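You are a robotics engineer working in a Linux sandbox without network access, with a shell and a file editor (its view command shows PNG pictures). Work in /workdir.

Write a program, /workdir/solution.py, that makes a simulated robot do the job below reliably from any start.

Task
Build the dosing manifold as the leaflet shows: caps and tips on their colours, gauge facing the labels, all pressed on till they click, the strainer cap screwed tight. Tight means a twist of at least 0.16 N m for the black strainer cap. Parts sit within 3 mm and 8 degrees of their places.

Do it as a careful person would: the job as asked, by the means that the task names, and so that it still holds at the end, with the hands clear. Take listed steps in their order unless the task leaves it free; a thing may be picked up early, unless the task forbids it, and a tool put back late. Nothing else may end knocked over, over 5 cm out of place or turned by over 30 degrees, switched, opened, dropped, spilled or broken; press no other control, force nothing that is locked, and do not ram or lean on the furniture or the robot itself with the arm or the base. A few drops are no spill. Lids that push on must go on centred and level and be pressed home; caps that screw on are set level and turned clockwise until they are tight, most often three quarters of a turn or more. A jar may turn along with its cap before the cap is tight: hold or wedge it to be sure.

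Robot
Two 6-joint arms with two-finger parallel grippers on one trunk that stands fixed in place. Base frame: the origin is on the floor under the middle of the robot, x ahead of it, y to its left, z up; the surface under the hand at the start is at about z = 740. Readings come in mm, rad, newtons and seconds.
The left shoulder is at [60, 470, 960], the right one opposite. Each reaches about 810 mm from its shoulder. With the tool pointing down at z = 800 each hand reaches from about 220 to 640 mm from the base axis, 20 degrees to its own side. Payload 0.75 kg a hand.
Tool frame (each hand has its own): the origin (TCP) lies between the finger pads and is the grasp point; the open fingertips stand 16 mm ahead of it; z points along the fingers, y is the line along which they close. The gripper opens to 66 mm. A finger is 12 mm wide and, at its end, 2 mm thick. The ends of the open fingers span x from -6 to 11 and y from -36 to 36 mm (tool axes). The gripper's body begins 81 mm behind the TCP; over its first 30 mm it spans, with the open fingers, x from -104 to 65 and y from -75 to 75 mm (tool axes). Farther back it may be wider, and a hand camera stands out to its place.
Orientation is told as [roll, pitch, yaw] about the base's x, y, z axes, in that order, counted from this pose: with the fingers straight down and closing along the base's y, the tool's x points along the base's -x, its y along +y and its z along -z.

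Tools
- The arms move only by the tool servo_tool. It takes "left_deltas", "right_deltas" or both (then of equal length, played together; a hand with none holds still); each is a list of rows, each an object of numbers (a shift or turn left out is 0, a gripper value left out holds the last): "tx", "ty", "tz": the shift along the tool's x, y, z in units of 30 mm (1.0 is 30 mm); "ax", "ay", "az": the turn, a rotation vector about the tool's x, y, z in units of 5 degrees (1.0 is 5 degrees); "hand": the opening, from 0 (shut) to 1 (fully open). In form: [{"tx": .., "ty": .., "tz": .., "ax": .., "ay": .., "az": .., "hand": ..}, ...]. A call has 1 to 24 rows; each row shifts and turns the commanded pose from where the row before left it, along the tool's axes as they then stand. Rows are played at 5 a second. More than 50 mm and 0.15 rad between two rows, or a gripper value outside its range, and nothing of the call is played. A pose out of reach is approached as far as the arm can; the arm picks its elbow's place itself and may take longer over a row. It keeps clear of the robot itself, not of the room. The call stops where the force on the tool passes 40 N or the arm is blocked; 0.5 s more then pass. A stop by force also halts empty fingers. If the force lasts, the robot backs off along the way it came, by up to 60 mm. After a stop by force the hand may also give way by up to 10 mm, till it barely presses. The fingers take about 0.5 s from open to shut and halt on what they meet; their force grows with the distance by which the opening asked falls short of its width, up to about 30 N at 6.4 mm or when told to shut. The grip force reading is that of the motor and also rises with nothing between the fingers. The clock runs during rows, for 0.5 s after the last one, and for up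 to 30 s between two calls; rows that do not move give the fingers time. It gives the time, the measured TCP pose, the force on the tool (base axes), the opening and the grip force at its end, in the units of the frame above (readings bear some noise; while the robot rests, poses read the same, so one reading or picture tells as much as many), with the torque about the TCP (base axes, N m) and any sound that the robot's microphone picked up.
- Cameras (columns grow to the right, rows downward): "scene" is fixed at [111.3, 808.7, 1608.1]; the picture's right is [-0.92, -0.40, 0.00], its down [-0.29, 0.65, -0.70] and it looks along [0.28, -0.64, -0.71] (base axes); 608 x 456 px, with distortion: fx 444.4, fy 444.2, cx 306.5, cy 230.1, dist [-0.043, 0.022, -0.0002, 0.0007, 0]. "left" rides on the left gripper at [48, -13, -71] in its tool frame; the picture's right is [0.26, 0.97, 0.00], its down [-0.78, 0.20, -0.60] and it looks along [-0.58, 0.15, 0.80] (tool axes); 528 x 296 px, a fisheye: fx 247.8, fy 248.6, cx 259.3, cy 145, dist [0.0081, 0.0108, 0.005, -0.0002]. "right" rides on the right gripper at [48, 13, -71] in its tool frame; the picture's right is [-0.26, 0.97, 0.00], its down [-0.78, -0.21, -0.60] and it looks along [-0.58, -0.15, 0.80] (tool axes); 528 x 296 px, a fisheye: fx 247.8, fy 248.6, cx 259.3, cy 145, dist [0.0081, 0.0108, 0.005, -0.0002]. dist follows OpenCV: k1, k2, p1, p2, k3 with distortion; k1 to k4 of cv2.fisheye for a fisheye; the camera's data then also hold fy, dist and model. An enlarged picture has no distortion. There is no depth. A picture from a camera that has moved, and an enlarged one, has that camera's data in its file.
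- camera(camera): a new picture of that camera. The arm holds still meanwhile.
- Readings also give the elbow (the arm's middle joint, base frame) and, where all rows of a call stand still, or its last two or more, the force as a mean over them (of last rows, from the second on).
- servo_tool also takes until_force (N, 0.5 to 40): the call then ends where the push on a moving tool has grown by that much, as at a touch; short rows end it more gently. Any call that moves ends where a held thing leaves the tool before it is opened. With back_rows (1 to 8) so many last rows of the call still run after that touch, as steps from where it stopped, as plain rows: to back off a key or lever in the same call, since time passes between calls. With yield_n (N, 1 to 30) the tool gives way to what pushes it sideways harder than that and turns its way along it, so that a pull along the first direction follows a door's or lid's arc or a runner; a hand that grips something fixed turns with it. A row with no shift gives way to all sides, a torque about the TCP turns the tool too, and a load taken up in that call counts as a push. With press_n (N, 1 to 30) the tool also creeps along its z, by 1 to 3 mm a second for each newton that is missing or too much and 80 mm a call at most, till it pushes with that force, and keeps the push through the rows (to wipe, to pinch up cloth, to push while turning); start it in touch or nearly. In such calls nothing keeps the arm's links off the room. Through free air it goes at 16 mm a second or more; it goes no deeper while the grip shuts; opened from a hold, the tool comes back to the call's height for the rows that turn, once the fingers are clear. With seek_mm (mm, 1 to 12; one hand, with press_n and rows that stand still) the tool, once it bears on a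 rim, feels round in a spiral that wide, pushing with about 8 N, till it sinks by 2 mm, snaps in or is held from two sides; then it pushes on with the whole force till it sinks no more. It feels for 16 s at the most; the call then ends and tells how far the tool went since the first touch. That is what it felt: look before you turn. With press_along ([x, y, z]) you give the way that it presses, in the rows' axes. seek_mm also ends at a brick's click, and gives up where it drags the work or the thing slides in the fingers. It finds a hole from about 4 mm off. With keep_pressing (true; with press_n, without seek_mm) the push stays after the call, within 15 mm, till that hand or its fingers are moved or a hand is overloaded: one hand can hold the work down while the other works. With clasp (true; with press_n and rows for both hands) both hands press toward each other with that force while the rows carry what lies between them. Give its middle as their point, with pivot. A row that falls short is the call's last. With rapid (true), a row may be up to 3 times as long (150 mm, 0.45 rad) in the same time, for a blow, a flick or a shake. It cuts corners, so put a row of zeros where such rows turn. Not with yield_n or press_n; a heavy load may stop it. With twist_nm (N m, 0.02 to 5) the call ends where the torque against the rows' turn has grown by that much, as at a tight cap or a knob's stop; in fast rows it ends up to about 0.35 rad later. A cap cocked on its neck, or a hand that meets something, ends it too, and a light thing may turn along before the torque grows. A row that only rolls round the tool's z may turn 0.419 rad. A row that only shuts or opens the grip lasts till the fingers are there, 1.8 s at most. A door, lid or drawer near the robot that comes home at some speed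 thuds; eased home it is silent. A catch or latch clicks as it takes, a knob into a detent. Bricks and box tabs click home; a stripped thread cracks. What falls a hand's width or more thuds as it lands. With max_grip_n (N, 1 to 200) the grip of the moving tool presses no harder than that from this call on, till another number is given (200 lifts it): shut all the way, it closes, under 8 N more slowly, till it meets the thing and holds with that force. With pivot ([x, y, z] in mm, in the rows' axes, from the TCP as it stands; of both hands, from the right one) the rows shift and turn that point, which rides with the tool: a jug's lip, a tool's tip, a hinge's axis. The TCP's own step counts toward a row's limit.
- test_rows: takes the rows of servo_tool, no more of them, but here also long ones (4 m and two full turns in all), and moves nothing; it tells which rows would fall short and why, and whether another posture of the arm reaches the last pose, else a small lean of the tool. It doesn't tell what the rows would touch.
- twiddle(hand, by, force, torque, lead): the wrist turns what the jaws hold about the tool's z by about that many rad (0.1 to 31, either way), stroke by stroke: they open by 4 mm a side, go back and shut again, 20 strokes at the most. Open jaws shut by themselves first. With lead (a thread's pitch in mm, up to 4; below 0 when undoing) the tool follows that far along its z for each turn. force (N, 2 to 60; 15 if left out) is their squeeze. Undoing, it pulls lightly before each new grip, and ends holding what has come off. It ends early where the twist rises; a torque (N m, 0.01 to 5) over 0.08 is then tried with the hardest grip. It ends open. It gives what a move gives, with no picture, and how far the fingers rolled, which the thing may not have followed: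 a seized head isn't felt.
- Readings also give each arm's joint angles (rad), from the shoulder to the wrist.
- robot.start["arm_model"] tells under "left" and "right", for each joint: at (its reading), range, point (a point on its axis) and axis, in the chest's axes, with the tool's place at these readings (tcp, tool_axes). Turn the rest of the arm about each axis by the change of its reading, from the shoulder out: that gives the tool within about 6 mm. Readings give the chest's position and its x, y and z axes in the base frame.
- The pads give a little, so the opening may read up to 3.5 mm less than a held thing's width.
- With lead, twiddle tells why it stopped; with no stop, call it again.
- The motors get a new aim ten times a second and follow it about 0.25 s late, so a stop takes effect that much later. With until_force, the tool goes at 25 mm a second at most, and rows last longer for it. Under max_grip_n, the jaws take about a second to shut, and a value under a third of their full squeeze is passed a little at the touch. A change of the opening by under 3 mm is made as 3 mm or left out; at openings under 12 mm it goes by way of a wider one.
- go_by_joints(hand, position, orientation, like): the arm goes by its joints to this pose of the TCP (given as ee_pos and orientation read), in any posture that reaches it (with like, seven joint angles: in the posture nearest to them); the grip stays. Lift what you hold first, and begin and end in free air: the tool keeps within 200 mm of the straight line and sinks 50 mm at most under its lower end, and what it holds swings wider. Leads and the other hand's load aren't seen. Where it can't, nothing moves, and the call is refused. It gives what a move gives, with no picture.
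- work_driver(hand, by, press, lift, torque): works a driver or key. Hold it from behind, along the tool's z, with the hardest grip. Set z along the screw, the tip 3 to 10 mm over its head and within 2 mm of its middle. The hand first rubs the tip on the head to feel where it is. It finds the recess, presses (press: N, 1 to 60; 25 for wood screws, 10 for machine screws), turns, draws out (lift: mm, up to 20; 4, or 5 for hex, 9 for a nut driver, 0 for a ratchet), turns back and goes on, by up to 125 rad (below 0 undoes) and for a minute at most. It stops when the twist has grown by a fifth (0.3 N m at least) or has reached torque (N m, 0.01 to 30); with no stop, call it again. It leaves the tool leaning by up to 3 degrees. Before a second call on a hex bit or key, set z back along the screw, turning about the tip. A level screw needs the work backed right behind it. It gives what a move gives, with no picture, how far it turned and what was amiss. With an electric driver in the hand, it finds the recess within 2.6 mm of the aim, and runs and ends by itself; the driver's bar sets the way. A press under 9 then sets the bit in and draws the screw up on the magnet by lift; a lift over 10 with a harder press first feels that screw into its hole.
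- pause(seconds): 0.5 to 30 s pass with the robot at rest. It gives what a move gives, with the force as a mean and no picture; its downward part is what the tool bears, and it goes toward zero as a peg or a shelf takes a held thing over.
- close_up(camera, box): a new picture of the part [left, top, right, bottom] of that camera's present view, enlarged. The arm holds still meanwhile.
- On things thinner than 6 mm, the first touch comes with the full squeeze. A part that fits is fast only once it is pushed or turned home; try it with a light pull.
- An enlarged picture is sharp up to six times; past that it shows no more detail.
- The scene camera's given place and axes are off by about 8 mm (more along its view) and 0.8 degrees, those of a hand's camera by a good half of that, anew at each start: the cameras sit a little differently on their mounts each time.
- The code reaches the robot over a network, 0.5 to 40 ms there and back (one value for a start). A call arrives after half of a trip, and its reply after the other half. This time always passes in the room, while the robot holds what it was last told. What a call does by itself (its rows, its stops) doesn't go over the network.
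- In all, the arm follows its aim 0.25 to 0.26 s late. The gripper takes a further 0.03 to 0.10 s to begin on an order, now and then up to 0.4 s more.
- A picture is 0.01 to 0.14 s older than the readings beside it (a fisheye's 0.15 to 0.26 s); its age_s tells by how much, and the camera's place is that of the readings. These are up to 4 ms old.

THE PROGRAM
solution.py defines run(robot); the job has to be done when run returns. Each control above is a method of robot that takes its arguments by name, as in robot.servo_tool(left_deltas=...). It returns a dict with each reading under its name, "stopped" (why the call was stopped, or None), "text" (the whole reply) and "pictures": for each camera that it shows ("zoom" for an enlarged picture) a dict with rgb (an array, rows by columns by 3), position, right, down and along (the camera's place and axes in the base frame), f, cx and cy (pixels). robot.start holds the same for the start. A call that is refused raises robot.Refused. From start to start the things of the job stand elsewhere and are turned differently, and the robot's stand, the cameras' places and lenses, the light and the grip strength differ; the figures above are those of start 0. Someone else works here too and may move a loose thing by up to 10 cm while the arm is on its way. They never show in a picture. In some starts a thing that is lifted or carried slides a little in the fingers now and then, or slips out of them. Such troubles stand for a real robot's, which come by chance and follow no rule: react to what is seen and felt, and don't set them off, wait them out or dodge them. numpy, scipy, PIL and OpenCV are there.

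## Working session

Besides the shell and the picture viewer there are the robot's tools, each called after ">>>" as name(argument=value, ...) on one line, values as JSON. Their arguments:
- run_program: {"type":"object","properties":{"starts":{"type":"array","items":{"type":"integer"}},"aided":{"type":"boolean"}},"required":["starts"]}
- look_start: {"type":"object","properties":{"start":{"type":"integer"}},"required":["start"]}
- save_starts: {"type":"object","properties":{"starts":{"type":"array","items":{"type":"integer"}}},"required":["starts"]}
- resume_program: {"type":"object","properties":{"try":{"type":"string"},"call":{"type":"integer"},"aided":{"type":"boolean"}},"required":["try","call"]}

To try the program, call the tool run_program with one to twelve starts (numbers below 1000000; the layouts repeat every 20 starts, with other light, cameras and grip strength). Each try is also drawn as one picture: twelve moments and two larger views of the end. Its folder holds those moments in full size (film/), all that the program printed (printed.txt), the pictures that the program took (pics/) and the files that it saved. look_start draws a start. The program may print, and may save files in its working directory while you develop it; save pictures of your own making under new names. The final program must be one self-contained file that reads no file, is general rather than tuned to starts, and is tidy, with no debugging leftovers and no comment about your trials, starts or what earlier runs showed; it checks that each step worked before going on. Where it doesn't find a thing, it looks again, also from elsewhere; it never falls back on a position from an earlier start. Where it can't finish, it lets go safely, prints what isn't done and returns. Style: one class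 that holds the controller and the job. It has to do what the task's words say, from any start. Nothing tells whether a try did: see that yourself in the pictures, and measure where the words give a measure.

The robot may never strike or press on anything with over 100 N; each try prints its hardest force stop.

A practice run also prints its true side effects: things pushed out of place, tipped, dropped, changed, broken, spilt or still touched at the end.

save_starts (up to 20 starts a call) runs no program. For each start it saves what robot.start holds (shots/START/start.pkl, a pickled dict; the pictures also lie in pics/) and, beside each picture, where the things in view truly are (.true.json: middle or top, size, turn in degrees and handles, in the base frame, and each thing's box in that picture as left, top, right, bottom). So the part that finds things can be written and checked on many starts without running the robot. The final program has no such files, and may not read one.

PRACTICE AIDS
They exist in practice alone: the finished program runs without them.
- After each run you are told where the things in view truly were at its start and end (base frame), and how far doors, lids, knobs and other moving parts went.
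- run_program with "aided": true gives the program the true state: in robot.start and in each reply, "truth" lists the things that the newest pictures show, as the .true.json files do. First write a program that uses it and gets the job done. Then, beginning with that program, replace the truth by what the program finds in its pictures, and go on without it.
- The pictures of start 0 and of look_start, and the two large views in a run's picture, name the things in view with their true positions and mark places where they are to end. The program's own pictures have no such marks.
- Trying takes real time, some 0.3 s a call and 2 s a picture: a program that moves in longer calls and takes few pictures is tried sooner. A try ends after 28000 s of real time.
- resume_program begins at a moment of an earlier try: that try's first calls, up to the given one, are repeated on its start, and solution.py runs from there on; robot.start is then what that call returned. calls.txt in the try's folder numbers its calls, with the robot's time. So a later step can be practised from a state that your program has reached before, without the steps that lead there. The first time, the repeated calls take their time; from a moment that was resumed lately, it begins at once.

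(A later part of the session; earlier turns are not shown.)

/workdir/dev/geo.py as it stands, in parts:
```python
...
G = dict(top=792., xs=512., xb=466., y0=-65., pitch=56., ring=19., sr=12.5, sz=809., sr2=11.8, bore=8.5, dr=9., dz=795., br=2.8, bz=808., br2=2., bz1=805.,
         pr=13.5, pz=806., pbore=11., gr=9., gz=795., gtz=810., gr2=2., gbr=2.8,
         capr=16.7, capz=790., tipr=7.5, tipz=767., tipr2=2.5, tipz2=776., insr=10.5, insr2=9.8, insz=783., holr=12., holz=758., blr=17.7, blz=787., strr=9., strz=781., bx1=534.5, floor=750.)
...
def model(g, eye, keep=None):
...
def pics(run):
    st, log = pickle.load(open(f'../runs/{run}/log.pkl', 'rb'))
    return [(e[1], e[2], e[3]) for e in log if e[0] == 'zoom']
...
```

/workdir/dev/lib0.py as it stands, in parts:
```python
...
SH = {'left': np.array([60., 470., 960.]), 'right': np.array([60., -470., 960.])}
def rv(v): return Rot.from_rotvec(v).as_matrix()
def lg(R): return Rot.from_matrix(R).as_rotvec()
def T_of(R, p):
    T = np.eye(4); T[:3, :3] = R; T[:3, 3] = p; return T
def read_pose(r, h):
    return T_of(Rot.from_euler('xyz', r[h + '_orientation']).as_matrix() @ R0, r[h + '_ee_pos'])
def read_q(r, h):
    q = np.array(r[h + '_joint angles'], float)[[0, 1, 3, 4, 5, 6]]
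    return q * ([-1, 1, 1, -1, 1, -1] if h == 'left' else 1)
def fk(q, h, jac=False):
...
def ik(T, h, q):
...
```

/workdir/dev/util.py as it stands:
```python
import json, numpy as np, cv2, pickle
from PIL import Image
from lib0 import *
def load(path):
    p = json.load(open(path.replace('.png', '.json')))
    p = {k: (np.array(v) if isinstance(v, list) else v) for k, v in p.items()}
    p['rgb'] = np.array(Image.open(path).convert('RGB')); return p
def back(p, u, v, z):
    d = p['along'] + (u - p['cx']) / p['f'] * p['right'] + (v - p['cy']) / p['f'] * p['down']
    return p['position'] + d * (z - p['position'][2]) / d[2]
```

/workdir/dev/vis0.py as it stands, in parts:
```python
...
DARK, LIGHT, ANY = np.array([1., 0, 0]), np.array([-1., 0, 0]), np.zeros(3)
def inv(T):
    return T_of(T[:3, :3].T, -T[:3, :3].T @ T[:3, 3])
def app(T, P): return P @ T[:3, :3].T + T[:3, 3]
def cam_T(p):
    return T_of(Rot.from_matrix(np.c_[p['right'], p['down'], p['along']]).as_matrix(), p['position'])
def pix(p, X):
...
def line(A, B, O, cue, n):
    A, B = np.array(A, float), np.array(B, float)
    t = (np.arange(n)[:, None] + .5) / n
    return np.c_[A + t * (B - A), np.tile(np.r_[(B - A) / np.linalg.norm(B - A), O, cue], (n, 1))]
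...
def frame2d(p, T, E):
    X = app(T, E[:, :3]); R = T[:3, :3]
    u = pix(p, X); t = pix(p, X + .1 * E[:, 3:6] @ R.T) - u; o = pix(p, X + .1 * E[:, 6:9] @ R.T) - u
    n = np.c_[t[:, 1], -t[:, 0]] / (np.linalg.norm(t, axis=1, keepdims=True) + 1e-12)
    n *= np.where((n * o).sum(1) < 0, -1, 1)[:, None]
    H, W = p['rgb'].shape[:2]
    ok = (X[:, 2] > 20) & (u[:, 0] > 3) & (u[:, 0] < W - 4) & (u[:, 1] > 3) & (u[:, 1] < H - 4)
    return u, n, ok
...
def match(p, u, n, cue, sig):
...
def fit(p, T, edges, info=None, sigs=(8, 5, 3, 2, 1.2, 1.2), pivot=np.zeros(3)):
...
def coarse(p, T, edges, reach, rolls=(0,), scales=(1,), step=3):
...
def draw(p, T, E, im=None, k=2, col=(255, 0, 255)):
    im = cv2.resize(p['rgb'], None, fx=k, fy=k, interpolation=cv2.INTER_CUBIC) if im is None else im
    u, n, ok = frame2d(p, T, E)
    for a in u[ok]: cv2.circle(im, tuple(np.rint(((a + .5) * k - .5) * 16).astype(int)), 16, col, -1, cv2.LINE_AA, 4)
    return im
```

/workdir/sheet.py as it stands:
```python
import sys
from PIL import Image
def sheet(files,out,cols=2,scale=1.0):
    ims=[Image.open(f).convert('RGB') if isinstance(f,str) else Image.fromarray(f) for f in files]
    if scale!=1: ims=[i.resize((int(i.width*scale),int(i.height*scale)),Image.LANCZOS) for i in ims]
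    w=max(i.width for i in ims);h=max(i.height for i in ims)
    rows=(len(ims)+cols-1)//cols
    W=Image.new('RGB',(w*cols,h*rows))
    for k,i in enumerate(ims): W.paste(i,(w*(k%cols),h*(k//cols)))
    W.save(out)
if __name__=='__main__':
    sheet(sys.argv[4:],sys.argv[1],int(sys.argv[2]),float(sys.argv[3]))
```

View /tmp/a.png

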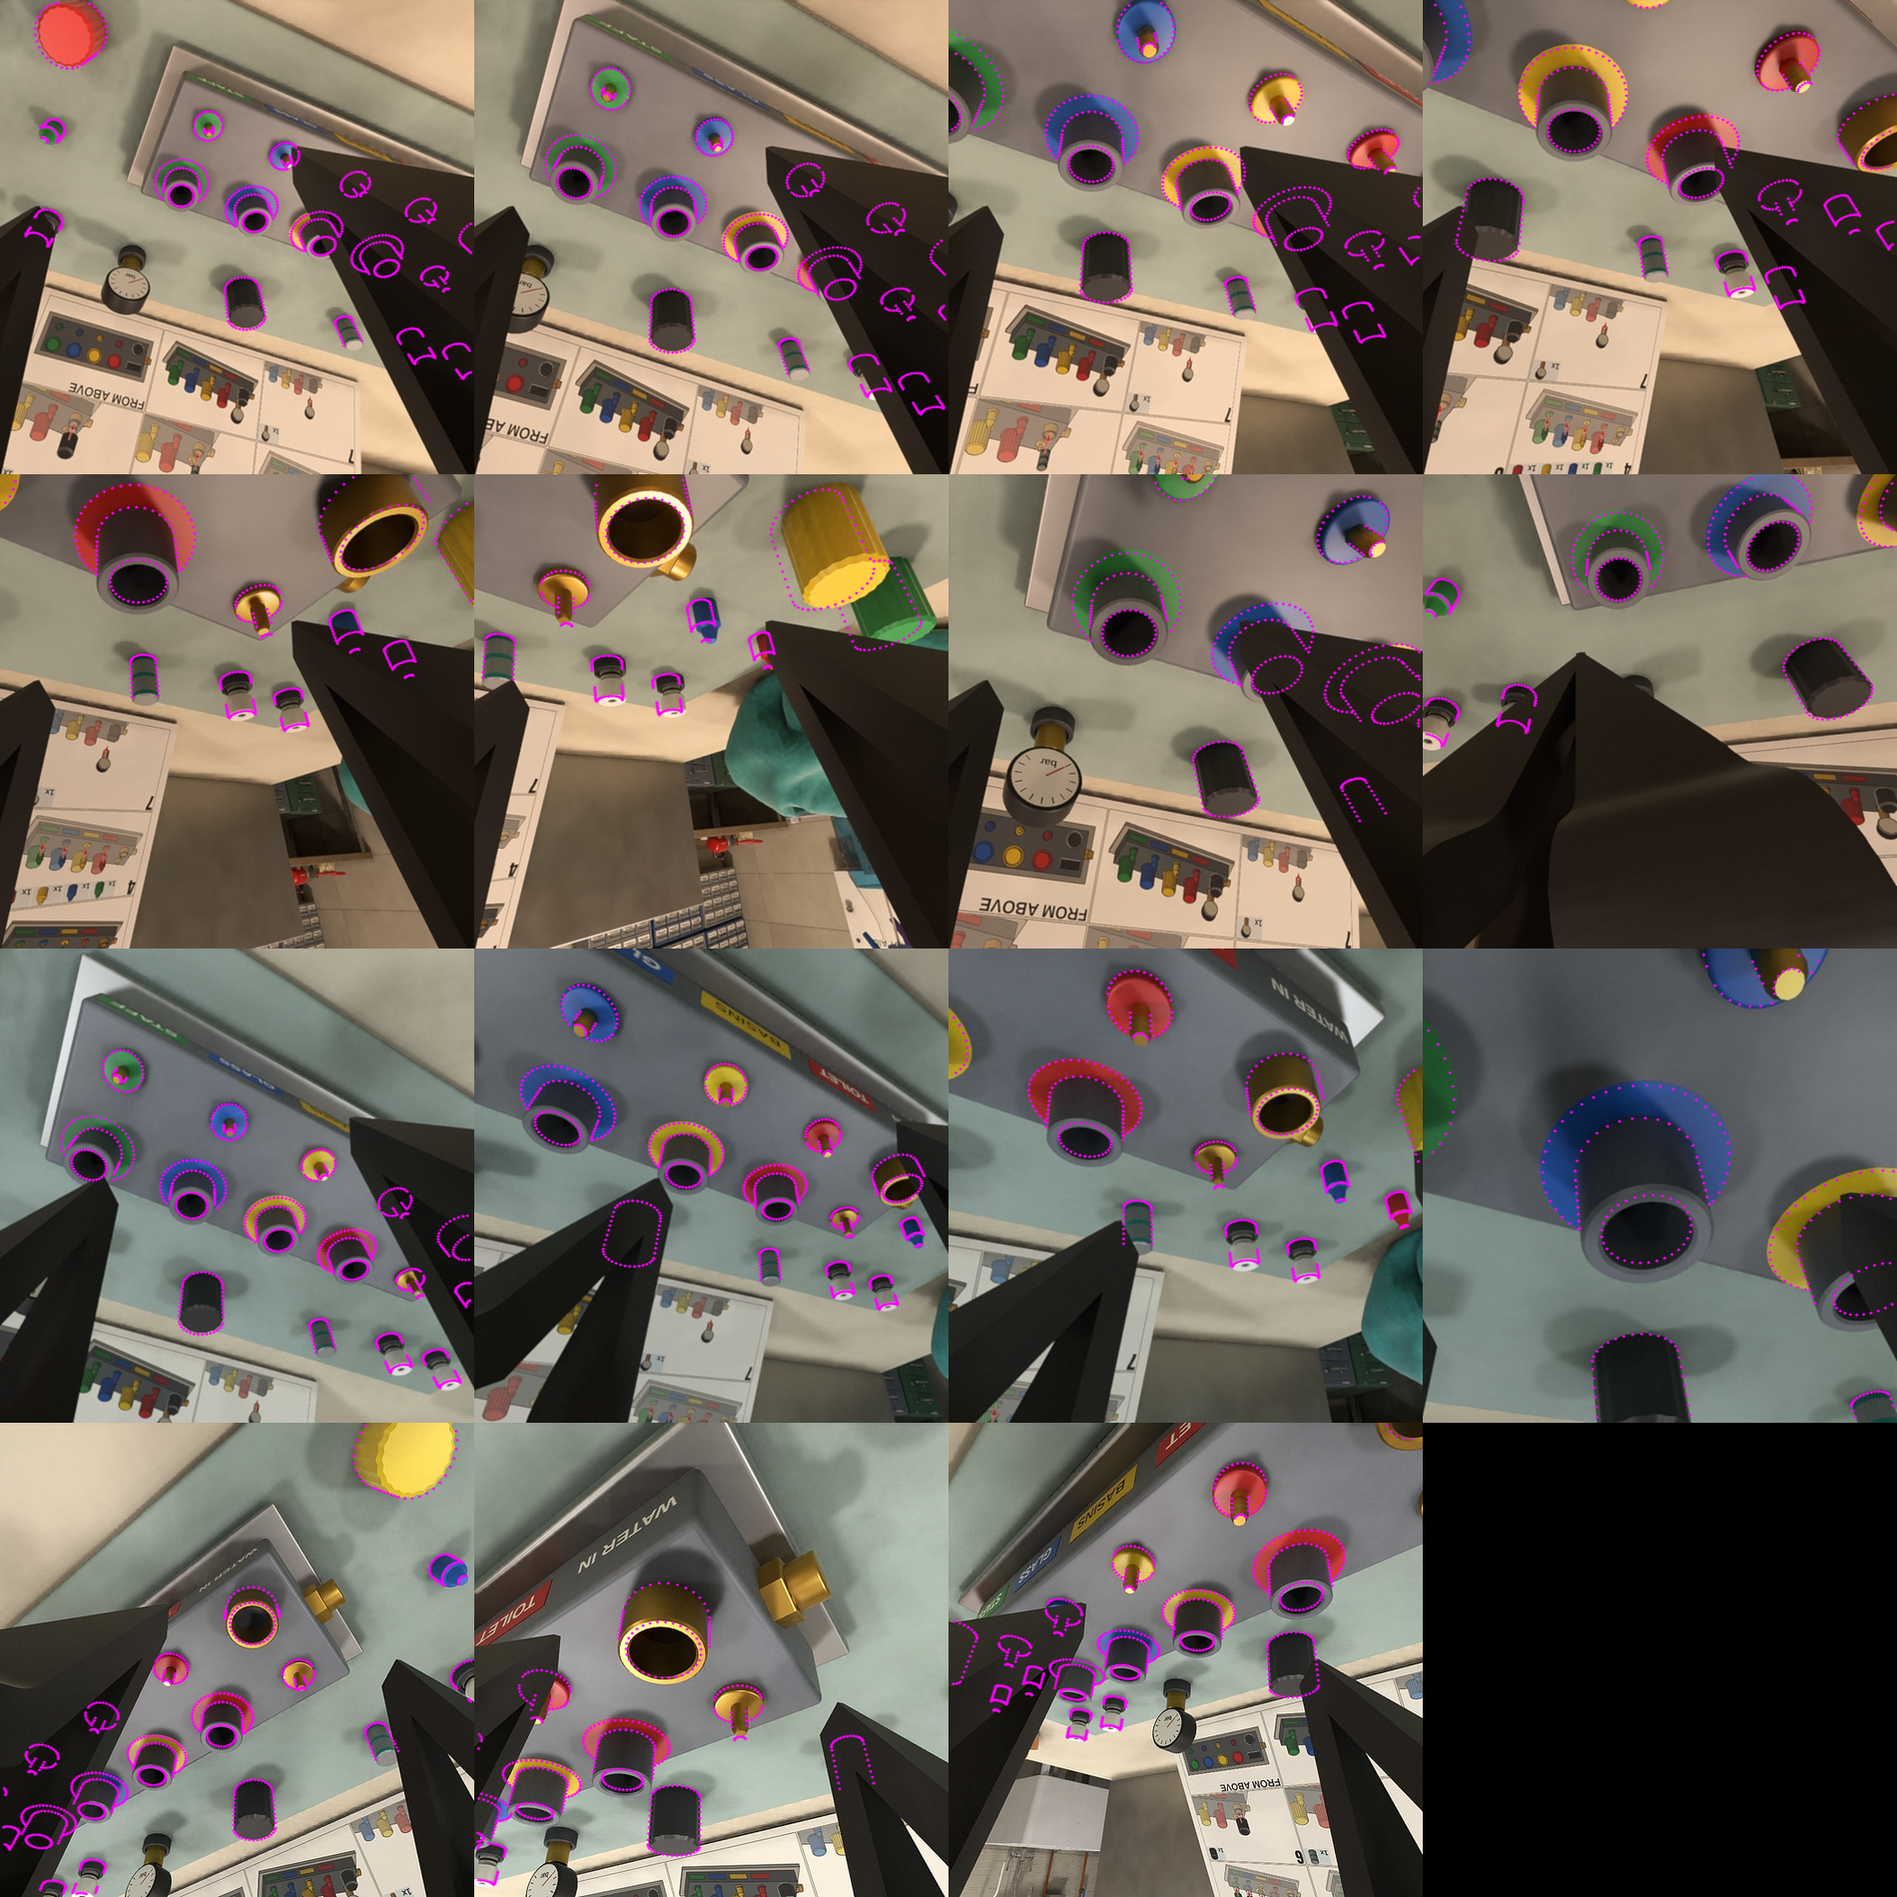

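```bash
cd /workdir/dev; cat > geo2.py <<'EOF'
import geo
from geo import *
L = pickle.load(open('/tmp/init.pkl', 'rb'))
import vis_dummy if False else None
EOF
cat > geo2.py <<'EOF'
import geo
from geo import *
L = [list(e) for e in pickle.load(open('/tmp/init.pkl', 'rb'))]
hid = geo.hidden
def full(g, eye):
    box = {}
    def fake(P, e, S): box['m'] = ~hid(P, e, S) if g is G else None; return np.zeros(len(P), bool)
    geo.hidden = fake; E = model(g, eye); geo.hidden = hid
    return E, box['m']
keys = [k for k in G if k not in ('sr2', 'bx1', 'bz1')]
G0 = dict(G)
for it, sig in enumerate([5, 4, 3, 3, 2, 2, 1.5, 1.2, 1.2]):
    N = len(keys) + 6 * len(L); H = np.eye(N) * 1e-3; b = np.zeros(N); st = []
    for k, key in enumerate(keys):
        s = {'floor': .001}.get(key, 3.); H[k, k] += 1 / s**2; b[k] += (G0[key] - G[key]) / s**2
    for i, (cam, p, r, T) in enumerate(L):
        eye = inv(T)[:3, 3]; E, m = full(G, eye); u, n, ok = frame2d(p, T, E); m &= ok
        g = cv2.GaussianBlur(p['rgb'].max(2), (0, 0), 1); dark = cv2.morphologyEx((g < 60).astype(np.uint8), cv2.MORPH_OPEN, np.ones((3,3)))
        nl, lab, stats, _ = cv2.connectedComponentsWithStats(dark); big = cv2.dilate(np.isin(lab, [j for j in range(1, nl) if stats[j, 4] > 9000]).astype(np.uint8), np.ones((9, 9)))
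        m[m] &= big[u[m, 1].astype(int), u[m, 0].astype(int)] == 0
        u, n = u[m], n[m]; off, w = match(p, u, n, E[m, 9:], sig)
        J = np.zeros((m.sum(), N))
        for k, key in enumerate(keys):
            g = dict(G); g[key] += 1e-5; E2, _ = full(g, eye)
            if len(E2) == len(E): J[:, k] = ((pix(p, app(T, E2[m, :3])) - u) * n).sum(1) / 1e-5
        X = app(T, E[m, :3]); Jx = np.stack([((pix(p, X + .01 * T[:3, k]) - u) * n).sum(1) / .01 for k in range(3)], 1)
        J[:, len(keys) + 6 * i:][:, :6] = np.c_[Jx, np.cross(E[m, :3] - eye, Jx)]
        s = max(.35, sig / 2); W = w / (1 + (off / s) ** 2) / s**2
        H += J.T @ (J * W[:, None]); b += J.T @ (W * off); st.append(np.median(abs(off[w > .5])))
    dx = np.linalg.solve(H, b) * (1.5 if it < 7 else 1)
    for k, key in enumerate(keys): G[key] += dx[k]
    for i, e in enumerate(L):
        d = dx[len(keys) + 6 * i:][:6]; R = rv(d[3:]); eye = inv(e[3])[:3, 3]; e[3] = e[3] @ T_of(R, d[:3] + eye - R @ eye)
    print(it, np.round(st, 2))
sd = np.sqrt(np.diag(np.linalg.inv(H)))
print({k: (round(float(G[k]), 2)) for j, k in enumerate(keys)})
for cam, p, r, T in L:
    print(cam, (inv(T)[:3, 3] - p['position']).round(1), np.degrees(lg((inv(T) @ inv(cam_T(p)))[:3, :3])).round(2))
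sheet([draw(L[i][1], L[i][3], model(G, inv(L[i][3])[:3, 3]), k=2) for i in (4, 11)], '/tmp/a.png', 2, .9)
EOF
time python3 geo2.py; cd /workdir; python3 sheet.py /tmp/b.png 3 1.3 runs/007_start10/pics/0{22,26,29}_zoom.png
```

```text
0 [0.58 0.68 0.91 0.98 1.1  2.49 0.92 0.62 0.69 0.87 1.07 1.58 0.74 0.9
 0.84]
1 [0.35 0.38 0.53 0.52 0.57 1.29 0.58 0.5  0.35 0.47 0.58 1.01 0.44 0.49
 0.46]
2 [0.26 0.26 0.3  0.33 0.35 0.38 0.28 0.26 0.28 0.31 0.33 0.51 0.3  0.39
 0.3 ]
3 [0.19 0.22 0.27 0.21 0.24 0.35 0.25 0.24 0.22 0.26 0.25 0.44 0.22 0.33
 0.22]
4 [0.2  0.21 0.21 0.2  0.18 0.25 0.18 0.2  0.22 0.25 0.2  0.36 0.22 0.24
 0.19]
5 [0.19 0.22 0.22 0.18 0.17 0.23 0.17 0.2  0.21 0.24 0.19 0.31 0.2  0.24
 0.19]
6 [0.18 0.21 0.22 0.19 0.17 0.22 0.16 0.19 0.21 0.25 0.19 0.32 0.2  0.24
 0.18]
7 [0.19 0.2  0.22 0.18 0.16 0.22 0.17 0.2  0.2  0.24 0.19 0.3  0.19 0.23
 0.18]
8 [0.19 0.2  0.22 0.18 0.17 0.21 0.16 0.19 0.21 0.24 0.19 0.31 0.2  0.21
 0.18]
{'top': 789.76, 'xs': 512.97, 'xb': 466.99, 'y0': -64.95, 'pitch': 56.04, 'ring': 19.48, 'sr': 12.32, 'sz': 808.99, 'bore': 8.46, 'dr': 9.36, 'dz': 793.18, 'br': 2.96, 'bz': 805.42, 'br2': 1.99, 'pr': 12.61, 'pz': 804.94, 'pbore': 9.54, 'gr': 9.11, 'gz': 793.24, 'gtz': 805.19, 'gr2': 1.64, 'gbr': 2.9, 'capr': 16.34, 'capz': 789.13, 'tipr': 6.97, 'tipz': 764.94, 'tipr2': 2.65, 'tipz2': 775.21, 'insr': 10.19, 'insr2': 10.14, 'insz': 781.63, 'holr': 12.01, 'holz': 758.0, 'blr': 17.2, 'blz': 785.82, 'strr': 8.73, 'strz': 781.0, 'floor': 750.0}
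right [ 0.5  0.8 -9.6] [-2.46  0.87  1.2 ]
right [ 0.4  0.9 -9.4] [-2.55  0.73  1.2 ]
right [  2.1   2.  -10.6] [-2.61  0.72  1.22]
right [  2.5   2.5 -10.9] [-2.66  0.54  1.1 ]
right [  3.1   3.7 -11.2] [-2.72  0.38  0.99]
right [  3.2   4.1 -11.5] [-2.78  0.07  0.94]
right [  1.4   1.5 -10.4] [-2.38  1.04  1.31]
right [  2.4   1.6 -11.2] [-2.54  1.18  1.  ]
right [ 0.4 -2.2 -1.5] [1.18 1.02 0.68]
right [ 0.6 -2.1 -1.9] [0.7  0.76 0.51]
right [ 1.6 -2.4 -1.8] [0.37 0.54 0.34]
right [ 0.8 -2.8 -1.8] [0.8  0.57 0.25]
left [-4.2  0.   4. ] [ 2.05 -0.69 -2.63]
left [-5.1  1.5  1.9] [ 2.41 -1.08 -3.28]
left [-5.5  1.8  0.6] [ 2.57 -1.55 -2.92]
real	0m36.470s
user	0m46.241s
sys	0m0.604s
```

View /tmp/a.png

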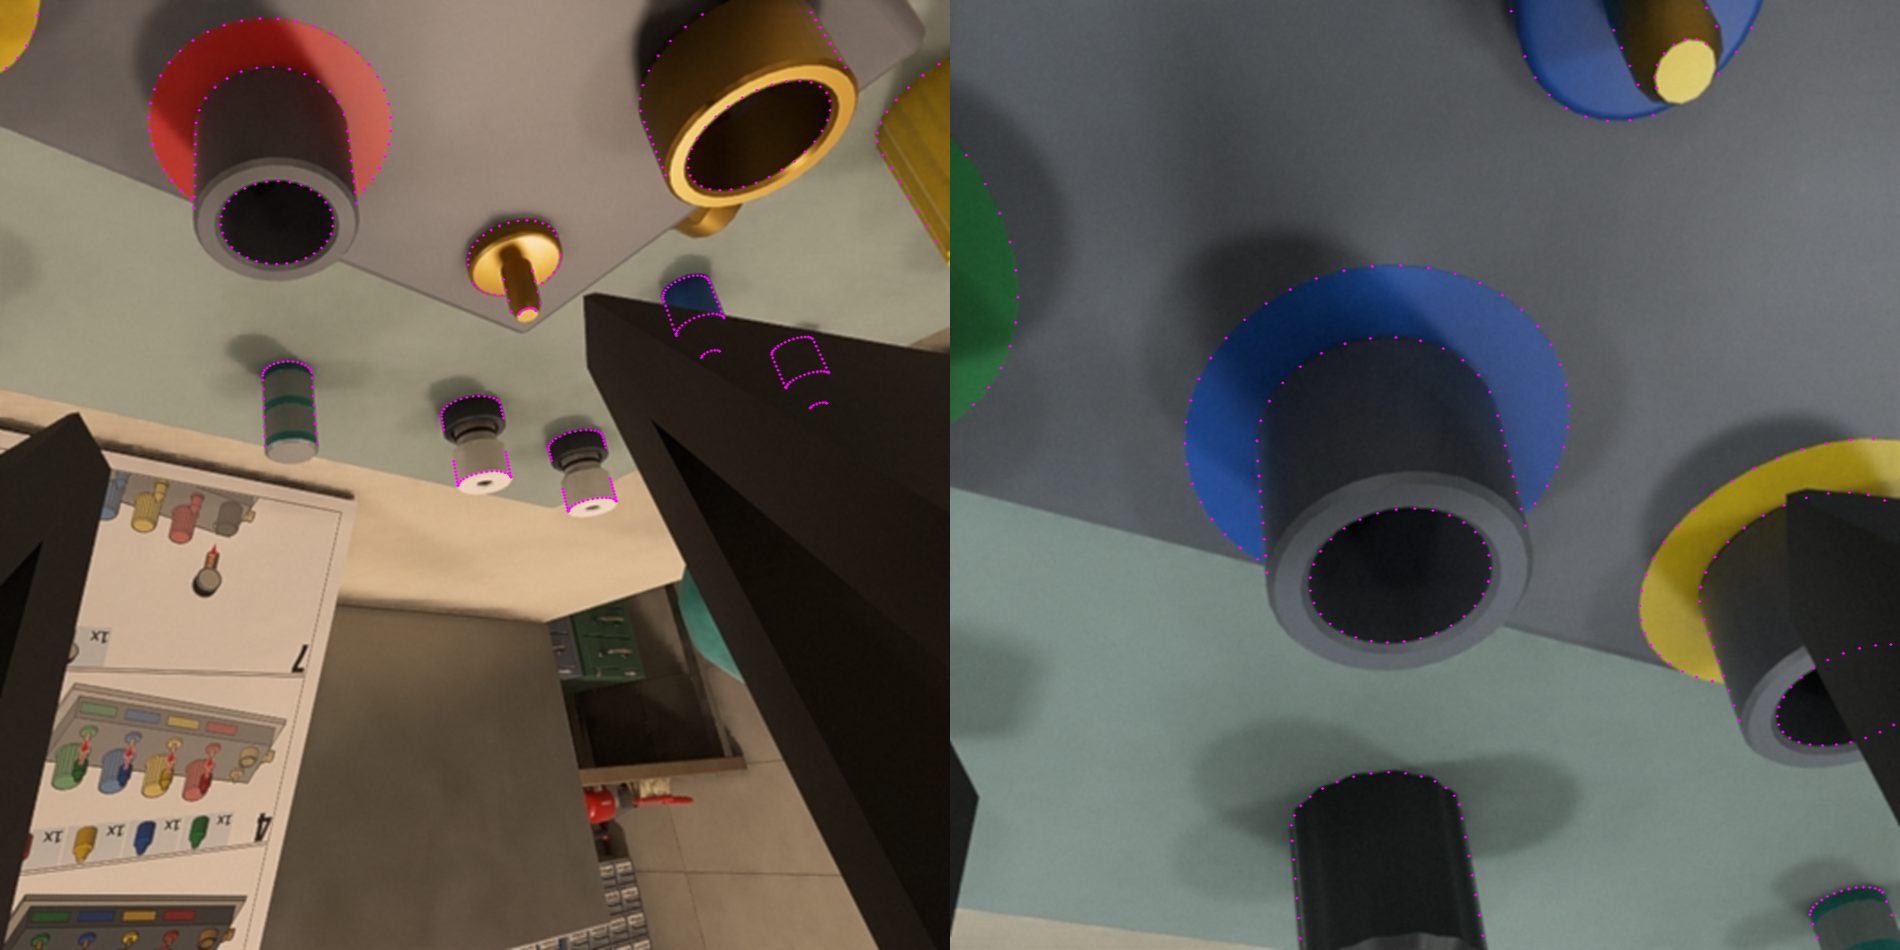

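View /tmp/b.png

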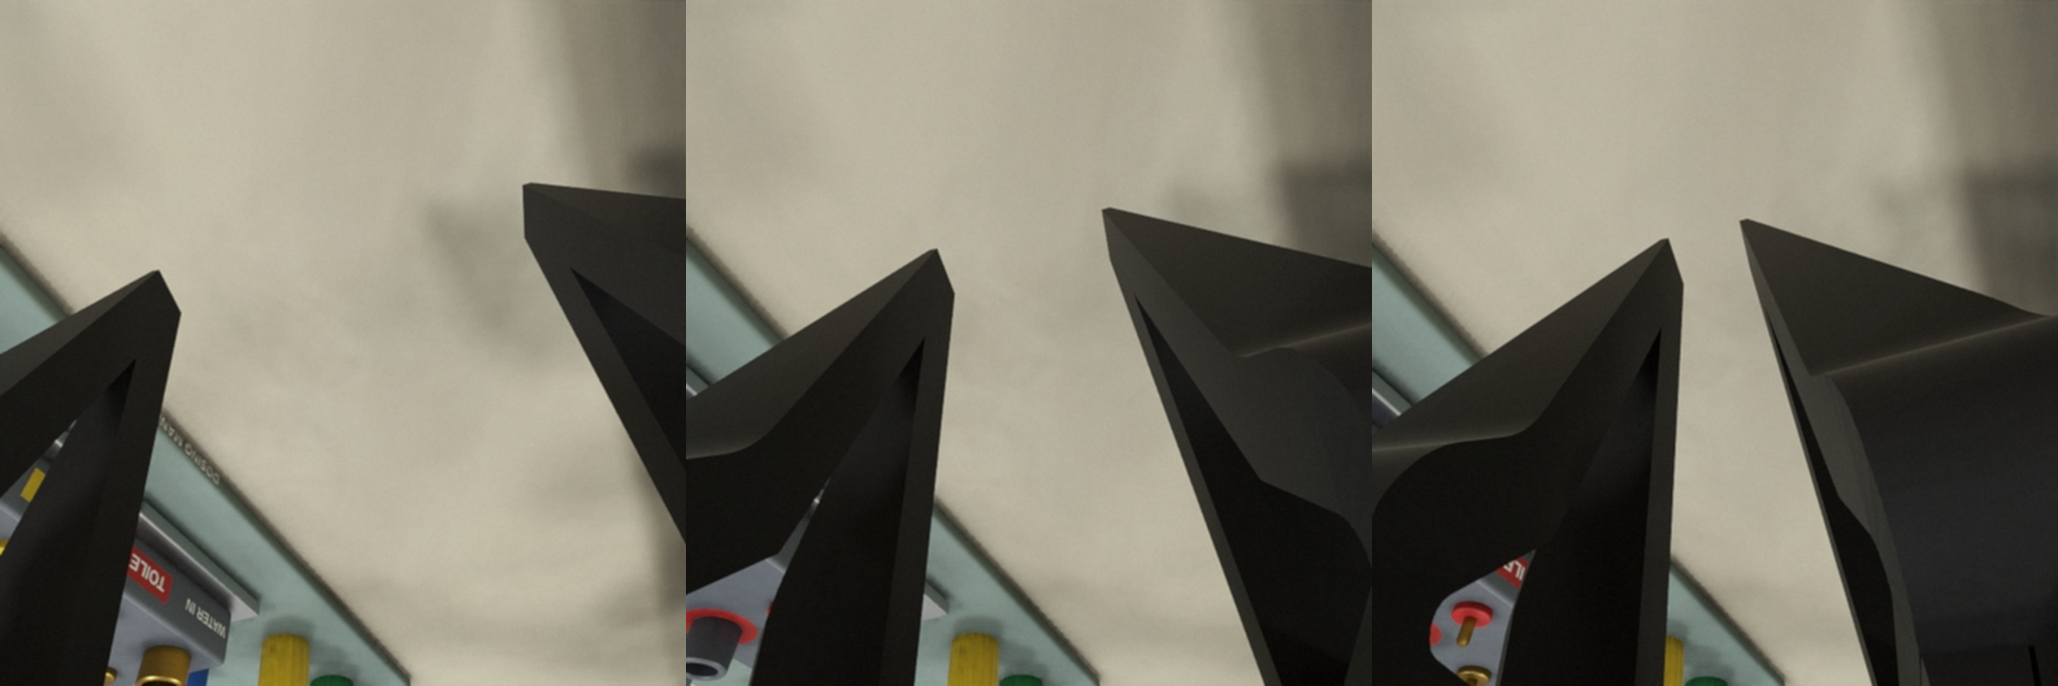

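```bash
cd /workdir/dev; cat > fing.py <<'EOF'
from geo import *
L = pics('007_start10')[:10]
for cam, p, r in L[::5]:
    M = inv(read_pose(r, cam)) @ cam_T(p); print(cam, M.round(4))
cam, p, r = L[5]; M = inv(read_pose(r, cam)) @ cam_T(p)
def ray(u, v): d = np.array([(u/1.3 - p['cx']) / p['f'], (v/1.3 - p['cy']) / p['f'], 1]); return M[:3, :3] @ d / np.linalg.norm(d)
def tri(obs):
    A = np.zeros((3,3)); b = np.zeros(3)
    for y, u, v in obs:
        d = ray(u, v); Q = np.eye(3) - np.outer(d, d); A += Q; b += Q @ (M[:3, 3] - [0, y, 0])
    return np.linalg.solve(A, b).round(2)
print('A', tri([(-33,159,270),(-15,251,249),(-6.5,296,238),(33,523,185),(15,416,210),(6.5,368,221)]))
print('B', tri([(-33,181,313),(-15,268,294),(-6.5,311,285),(33,525,238),(15,425,261)]))
def on_y(y, u, v): d = ray(u, v); return (M[:3, 3] + d * (y - M[1, 3]) / d[1]).round(1)
def planeline(obs):
    Ns = []; cs = []
    for y, a, b in obs:
        n = np.cross(ray(*a), ray(*b)); n /= np.linalg.norm(n); Ns.append(n); cs.append(n @ (M[:3, 3] - [0, y, 0]))
    Ns = np.array(Ns); cs = np.array(cs)
    return [np.r_[np.linalg.lstsq(Ns[:, :2], cs - Ns[:, 2] * z, rcond=None)[0], z].round(1) for z in (14, -10, -30)]
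print('L1', planeline([(-33,(181,313),(110,686)),(-15,(268,294),(229,686)),(33,(525,238),(686,543)),(15,(425,261),(594,686))]))
print('L3-', planeline([(-33,(155,271),(0,354)),(-15,(246,250),(0,402)),(-6.5,(291,239),(0,444))]))
print('L3+', planeline([(33,(530,183),(686,199)),(15,(424,208),(686,267)),(6.5,(375,219),(648,315))]))
EOF
python3 fing.py
python3 -c "
from util import *
import sys; sys.path.insert(0,'..'); from sheet import sheet
ims=[]
for h in ('left','right'):
  for s in range(0,20,2):
    ims.append(pickle.load(open(f'../shots/{s}/start.pkl','rb'))['pictures'][h]['rgb'][50:230,130:390])
sheet(ims,'/tmp/a.png',5,1)"
```

```text
left [[ 2.55900e-01 -7.74700e-01 -5.78200e-01  4.86092e+01]
 [ 9.66700e-01  2.06100e-01  1.51800e-01 -1.22638e+01]
 [ 1.60000e-03 -5.97800e-01  8.01600e-01 -6.99475e+01]
 [ 0.00000e+00  0.00000e+00  0.00000e+00  1.00000e+00]]
right [[-2.56700e-01 -7.76200e-01 -5.75900e-01  4.86683e+01]
 [ 9.66500e-01 -2.05700e-01 -1.53600e-01  1.16564e+01]
 [ 8.00000e-04 -5.96000e-01  8.03000e-01 -7.18377e+01]
 [ 0.00000e+00  0.00000e+00  0.00000e+00  1.00000e+00]]
A [ 9.22 -0.57 14.27]
B [-0.74 -0.81 14.24]
L1 [array([-0.7, -0.9, 14. ]), array([ -3.8,   0.1, -10. ]), array([ -6.3,   1. , -30. ])]
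L3- [array([ 9.9, -0.2, 14. ]), array([ 16.1,  -6.7, -10. ]), array([ 21.3, -12.2, -30. ])]
L3+ [array([ 8.5,  2.1, 14. ]), array([ 13.7,  11.5, -10. ]), array([ 18.1,  19.4, -30. ])]
```

View /tmp/a.png

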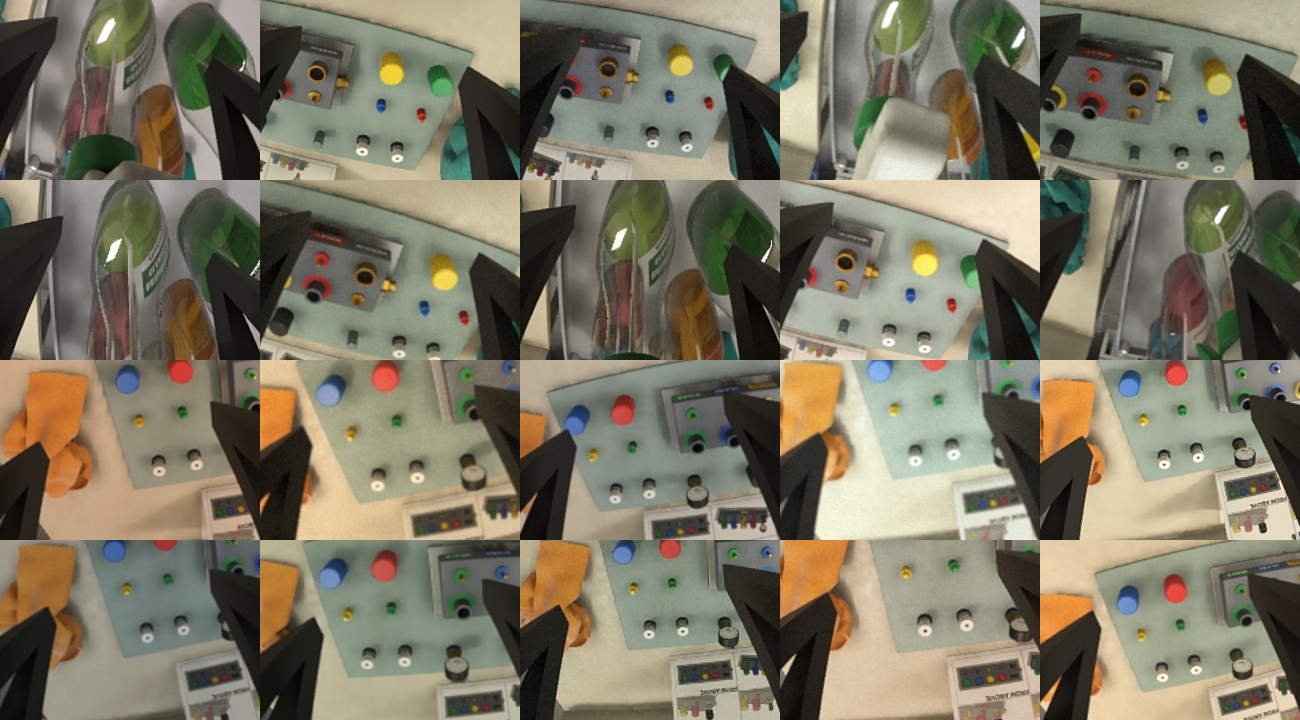

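```bash
cd /workdir/dev; cat > fing2.py <<'EOF'
from geo import *
F = dict(xa=7., xb=-3., z=16., g=0., x1=-8.5, g1=0., t=1.2, x3=17., y3=16., xa3=7.)
def fingers(f, w):
    E = []
    for s in (-1, 1):
        y = s * (w / 2 + f['g'])
        A, B = [f['xa'], y, f['z']], [f['xb'], y, f['z']]
        E += [line(B, [f['x1'], y + s * f['g1'], -30], [-1, -s * 3, 0], DARK, 24), line(A, B, [0, -s * 3, 1], DARK, 8),
              line([f['xa3'], y + s * f['t'], f['z']], [f['x3'], y + s * f['y3'], -30], [1, 0, 0], DARK, 24)[:16], line(A, [f['xa'], y + s * f['t'], f['z']], [1, 0, 0], DARK, 2)]
    return np.vstack(E)
groups = []
L = pics('007_start10')[:10]
for k in (0, 5): groups.append([(p, r[c + '_width']) for c, p, r in L[k:k + 3]] + [inv(cam_T(L[k][1])) @ read_pose(L[k][2], L[k][0])])
for s in range(20):
    st = pickle.load(open(f'../shots/{s}/start.pkl', 'rb'))
    for h in SH: groups.append([(st['pictures'][h], st[h + '_width']), inv(cam_T(st['pictures'][h])) @ read_pose(st, h)])
Ts = []; keep = []
for g in groups:
    p, w = g[0]; ed = lambda eye: fingers(F, w); T = g[-1]
    T1, sc = coarse(p, T, ed, 30 if 'model' in p else 50, (0,), (.92, .96, 1, 1.04, 1.08), 2)
    T1 = T_of(T[:3, :3], app(T1, np.array([0, 0, 10.])) - T[:3, :3] @ [0, 0, 10.])
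    T2, q, m = fit(p, T1, ed, np.diag(1 / np.array([5, 5, 5, .01, .01, .01]) ** 2), sigs=(5, 3, 2, 2))
    Ts.append(T2)
keys = list(F); F0 = dict(F)
for it, sig in enumerate([4, 3, 3, 2, 2, 1.5, 1.2, 1.2]):
    N = len(keys) + 6 * len(groups); H = np.zeros((N, N)); b = np.zeros(N); st = []
    for k, key in enumerate(keys): s = .01 if key == 'z' else 3.; H[k, k] += 1 / s**2; b[k] += (F0[key] - F[key]) / s**2
    for i, (g, T) in enumerate(zip(groups, Ts)):
        eye = inv(T)[:3, 3]; o = len(keys) + 6 * i
        x = np.r_[inv(g[-1])[:3, 3] - eye, lg(g[-1][:3, :3].T @ T[:3, :3])]; I = 1 / np.array([3, 3, 3, .006, .006, .006]) ** 2
        H[o:o+6, o:o+6] += np.diag(I); b[o:o+6] -= I * x
        for p, w in g[:-1]:
            E = fingers(F, w); u, n, m = frame2d(p, T, E); u, n = u[m], n[m]; off, w_ = match(p, u, n, E[m, 9:], sig)
            J = np.zeros((m.sum(), N))
            for k, key in enumerate(keys):
                f = dict(F); f[key] += 1e-4; J[:, k] = ((pix(p, app(T, fingers(f, w)[m, :3])) - u) * n).sum(1) / 1e-4
            X = app(T, E[m, :3]); Jx = np.stack([((pix(p, X + .01 * T[:3, k]) - u) * n).sum(1) / .01 for k in range(3)], 1)
            J[:, o:o+6] = np.c_[Jx, np.cross(E[m, :3] - eye, Jx)]
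            s = max(.35, sig / 2); W = w_ / (1 + (off / s) ** 2) / s**2 * (.1 if 'model' in p else 1)
            H += J.T @ (J * W[:, None]); b += J.T @ (W * off); st.append(np.median(abs(off)))
    dx = np.linalg.solve(H, b)
    for k, key in enumerate(keys): F[key] += dx[k]
    for i in range(len(Ts)):
        d = dx[len(keys) + 6 * i:][:6]; R = rv(d[3:]); eye = inv(Ts[i])[:3, 3]; Ts[i] = Ts[i] @ T_of(R, d[:3] + eye - R @ eye)
print(np.round(st, 2)); print({k: round(float(v), 2) for k, v in F.items()})
D = np.array([np.r_[inv(T)[:3, 3] - inv(g[-1])[:3, 3], np.degrees(lg(g[-1][:3, :3].T @ T[:3, :3]))] for g, T in zip(groups, Ts)])
print(D[:4].round(2), D.mean(0).round(2), D.std(0).round(2))
for k in (0, 1):
    P = np.array([inv(T)[:3, 3] for T in Ts[2 + k::2]]); Q = np.array([inv(g[-1])[:3, 3] for g in groups[2 + k::2]]); print(P.mean(0).round(2), P.std(0).round(2), Q.mean(0).round(2), Q.std(0).round(2))
sheet([draw(p, Ts[1], fingers(F, w), k=1) for p, w in groups[1][:-1]], '/tmp/a.png', 3, 1)
EOF
python3 fing2.py
```

```text
[0.08 0.13 0.09 0.12 0.12 0.17 0.23 0.15 0.18 0.19 0.14 0.29 0.22 0.18
 0.21 0.16 0.13 0.2  0.31 0.28 0.14 0.17 0.16 0.12 0.18 0.15 0.2  0.2
 0.13 0.13 0.16 0.25 0.16 0.12 0.17 0.2  0.18 0.21 0.12 0.18 0.18 0.17
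 0.21 0.15 0.21 0.17]
{'xa': 9.8, 'xb': -0.03, 'z': 16.0, 'g': 0.01, 'x1': -16.47, 'g1': 4.52, 't': 2.01, 'x3': 19.12, 'y3': 21.7, 'xa3': 9.64}
[[ 4.81 -4.61 -5.09 -0.02 -0.23 -0.21]
 [ 0.84  0.17  1.71  0.06  0.08  0.67]
 [-1.1  -0.73 -4.72 -0.02  0.04  0.17]
 [ 1.51  3.2  10.33 -0.12 -0.13  0.29]] [-0.06  0.47  0.95  0.01 -0.01  0.06] [3.44 3.17 4.05 0.14 0.08 0.19]
[ 47.41 -11.62 -70.67] [3.07 3.08 3.39] [ 48.19 -12.86 -69.99] [0.76 0.59 0.19]
[ 48.64  12.8  -69.3 ] [3.12 2.79 3.89] [ 48.26  12.83 -72.14] [0.84 1.1  0.21]
```

View /tmp/a.png

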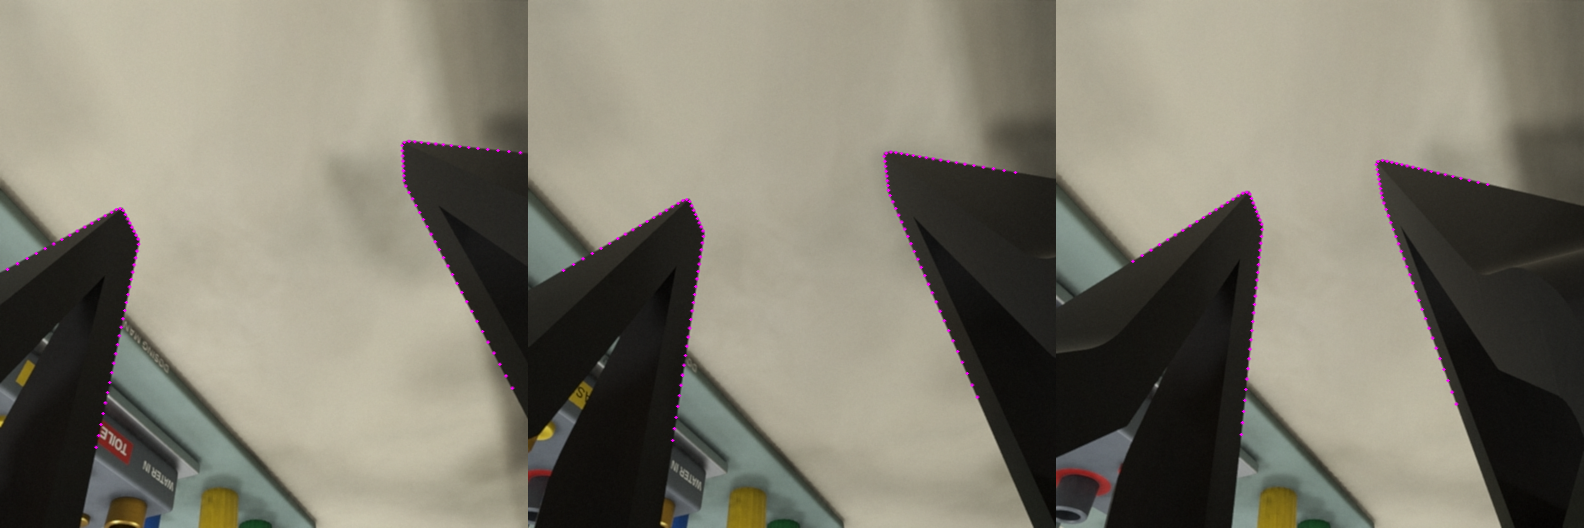

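```bash
cd /workdir/dev; cat > jl.py <<'EOF'
from util import *
import sys
np.set_printoptions(linewidth=200, suppress=True)
st, log = pickle.load(open(f'../runs/{sys.argv[1]}/log.pkl', 'rb'))
prev = {h: read_q(st, h) for h in SH}
for e in log:
    if e[0] != 'move': continue
    _, h, cmd, r = e; q = read_q(r, h); qc = ik(cmd, h, q); T, J = fk(q, h, True)
    J[:3] /= 1000; tau = J.T @ np.r_[r[h + '_contact_force'], r[h + '_ft_torque']]
    if np.abs(q - prev[h]).max() < 1e-2: continue
    print(h[0], 'q', q.round(2), 'err', ((qc - q) * 1000).round(1), 'tau', tau.round(2), 'fkerr', (read_pose(r, h)[:3, 3] - T[:3, 3]).round(1))
    prev[h] = q
EOF
python3 jl.py 007_start10
```

```text
l q [-0.62 -0.14  2.1   0.02  1.18 -0.01] err [ -0.3   4.2   2.4 -16.   -5.    8.6] tau [-0.13 -1.11 -1.    0.06  0.29  0.03] fkerr [-0.4  0.2  0.1]
r q [ 0.61 -0.15  2.1  -0.    1.18  0.01] err [ 2.3  7.2  9.4  2.  -8.  -3.6] tau [ 0.1  -1.07 -1.47 -0.01 -0.02 -0.02] fkerr [-0.5  0.   0.1]
l q [-0.98  0.3   1.94  0.02  0.93  0.39] err [ -6.   -5.4 -10.  -19.   -9.1  13.2] tau [ 0.12  0.36  3.08 -0.05  2.09 -0.04] fkerr [-0.2  0.1  0.5]
l q [-0.62 -0.13  2.1   0.02  1.17 -0.02] err [  8.7 -14.8   2.4 -19.    6.   11.6] tau [ 0.24  0.29 -2.8   0.05 -2.33 -0.06] fkerr [-0.2  0.1 -0.1]
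r q [ 0.99  0.28  1.94 -0.01  0.92 -0.39] err [  2.    8.6 -12.   10.    1.9 -12.2] tau [-0.22  0.7   3.45  0.06  2.18  0.08] fkerr [-0.1 -0.3  0.1]
r q [ 0.99  0.29  1.93 -0.01  0.93 -0.39] err [  0.    1.6  -2.   14.   -2.1 -12.2] tau [-0.04  0.61  3.55 -0.15  1.82 -0.06] fkerr [ 0.2 -0.6  0.3]
r q [ 0.62 -0.13  2.1  -0.    1.17  0.  ] err [ -1.7 -11.8   6.4   3.    4.    0.4] tau [-0.01 -0.14 -3.62  0.05 -2.57  0.03] fkerr [-0.1 -0.5  0.1]
r q [ 0.3   0.25  2.12  0.    0.42 -0.  ] err [ -3.5   7.2  10.3  -5.  -11.    2. ] tau [ 0.52 -1.87 -1.62  0.   -0.28 -0.07] fkerr [-0.2 -0.3  0. ]
r q [ 0.25  0.43  2.02  0.02  0.17 -0.02] err [ -2.4  10.1   8.9 -16.  -14.   16. ] tau [ 0.4  -2.26 -2.   -0.05 -0.55 -0.07] fkerr [ 0.3 -0.4  0.9]
r q [ 0.24  0.58  1.67  0.01  0.35 -0.  ] err [-2.5  3.1 12.7 -7.  -6.8  5. ] tau [ 0.93 -2.57 -1.86  0.   -0.46 -0.1 ] fkerr [-0.9 -0.3  0.3]
r q [ 0.47  0.65  1.39 -0.    0.57 -0.  ] err [-1.8  2.  15.4  2.  -8.4  2. ] tau [ 0.28 -3.12 -2.49 -0.08 -0.72 -0.1 ] fkerr [-0.4 -0.5  0.4]
r q [ 0.63  0.67  1.35 -0.    0.42  0.  ] err [ -0.4   3.1  14.    2.  -13.6   0. ] tau [-0.53 -2.78 -2.13  0.03 -0.61  0.08] fkerr [-0.4  0.4  0.7]
r q [ 0.72  0.63  1.17 -0.    1.35 -0.  ] err [ 1.   2.3  0.2  5.  -4.9  2. ] tau [ 0.05  1.56  4.61 -0.03  3.01 -0.04] fkerr [ 0.1 -0.6  0.5]
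r q [ 0.82  0.63  1.26 -0.01  1.    0.  ] err [  1.4  -6.9  20.4   7.  -14.7  -2. ] tau [-0.53 -2.13 -2.32 -0.08 -0.85  0.02] fkerr [-0.4  0.1  0.4]
r q [ 0.9   0.66  1.25 -0.01  0.7   0.  ] err [  2.2  -2.3  16.2   9.  -13.9  -2. ] tau [-0.54 -2.74 -2.39  0.01 -0.76  0.09] fkerr [-0.1 -0.1  1. ]
r q [ 0.78  0.7   1.32 -0.    0.77 -0.  ] err [ 5.3  2.  10.4  2.  -5.9  5. ] tau [ 0.56 -2.92 -2.33 -0.   -0.61 -0.07] fkerr [-0.2 -0.2  0.5]
r q [ 0.66  0.62  1.43 -0.01  0.74  0.  ] err [ 1.9  4.2 10.8  7.  -9.5  0. ] tau [-0.4  -3.17 -2.43  0.   -0.56  0.06] fkerr [-0.3 -0.4  0.1]
r q [ 0.62 -0.13  2.1  -0.01  1.18  0.01] err [ -1.7 -11.8   7.4   7.   -1.   -3.6] tau [ 0.12 -0.4  -3.25 -0.01 -1.65  0.01] fkerr [-0.3 -0.   0.2]
l q [-0.57  0.39  1.89  0.03  0.51 -0.01] err [  1.   -3.4   9.  -30.   -7.1  14. ] tau [-0.25 -2.07 -1.53 -0.14 -0.19 -0.08] fkerr [-0.3 -0.1  0.1]
l q [-0.49  0.54  1.81  0.05  0.27 -0.04] err [ -1.9  -2.2   7.8 -49.  -10.6  40. ] tau [ 0.18 -2.46 -1.76 -0.05 -0.38 -0.07] fkerr [-0.4 -0.4  0.7]
l q [-0.45  0.71  1.45  0.02  0.47 -0.01] err [  0.6  -5.9  15.1 -23.  -13.2   9. ] tau [-0.1  -2.24 -1.38 -0.11 -0.2  -0.09] fkerr [0.2 0.8 0.7]
l q [-0.62  0.82  1.24  0.04  0.39 -0.02] err [  1.  -10.3  11.2 -38.   -8.4  24. ] tau [ 0.15 -2.55 -1.76 -0.08 -0.43 -0.09] fkerr [-0.7  0.3 -0. ]
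l q [-0.81  0.87  0.76  0.02  1.53 -0.  ] err [  2.6  -8.8  -6.  -23.   -0.6   2. ] tau [0.45 2.77 5.3  0.22 4.08 0.01] fkerr [-0.6 -0.1 -0.4]
l q [-0.8   0.66  1.33  0.02  0.81 -0.  ] err [  0.3  -7.4   3.8 -17.   -6.8   2. ] tau [-0.57 -2.03 -1.27 -0.11 -0.08  0.02] fkerr [0.3 0.6 0.2]
l q [-0.89  0.75  1.14  0.02  0.76 -0.01] err [  1.8  -9.9  -1.9 -23.  -12.2   7. ] tau [ 0.68 -0.36  2.45  0.01  2.12 -0.08] fkerr [-0.8 -0.   0.3]
```

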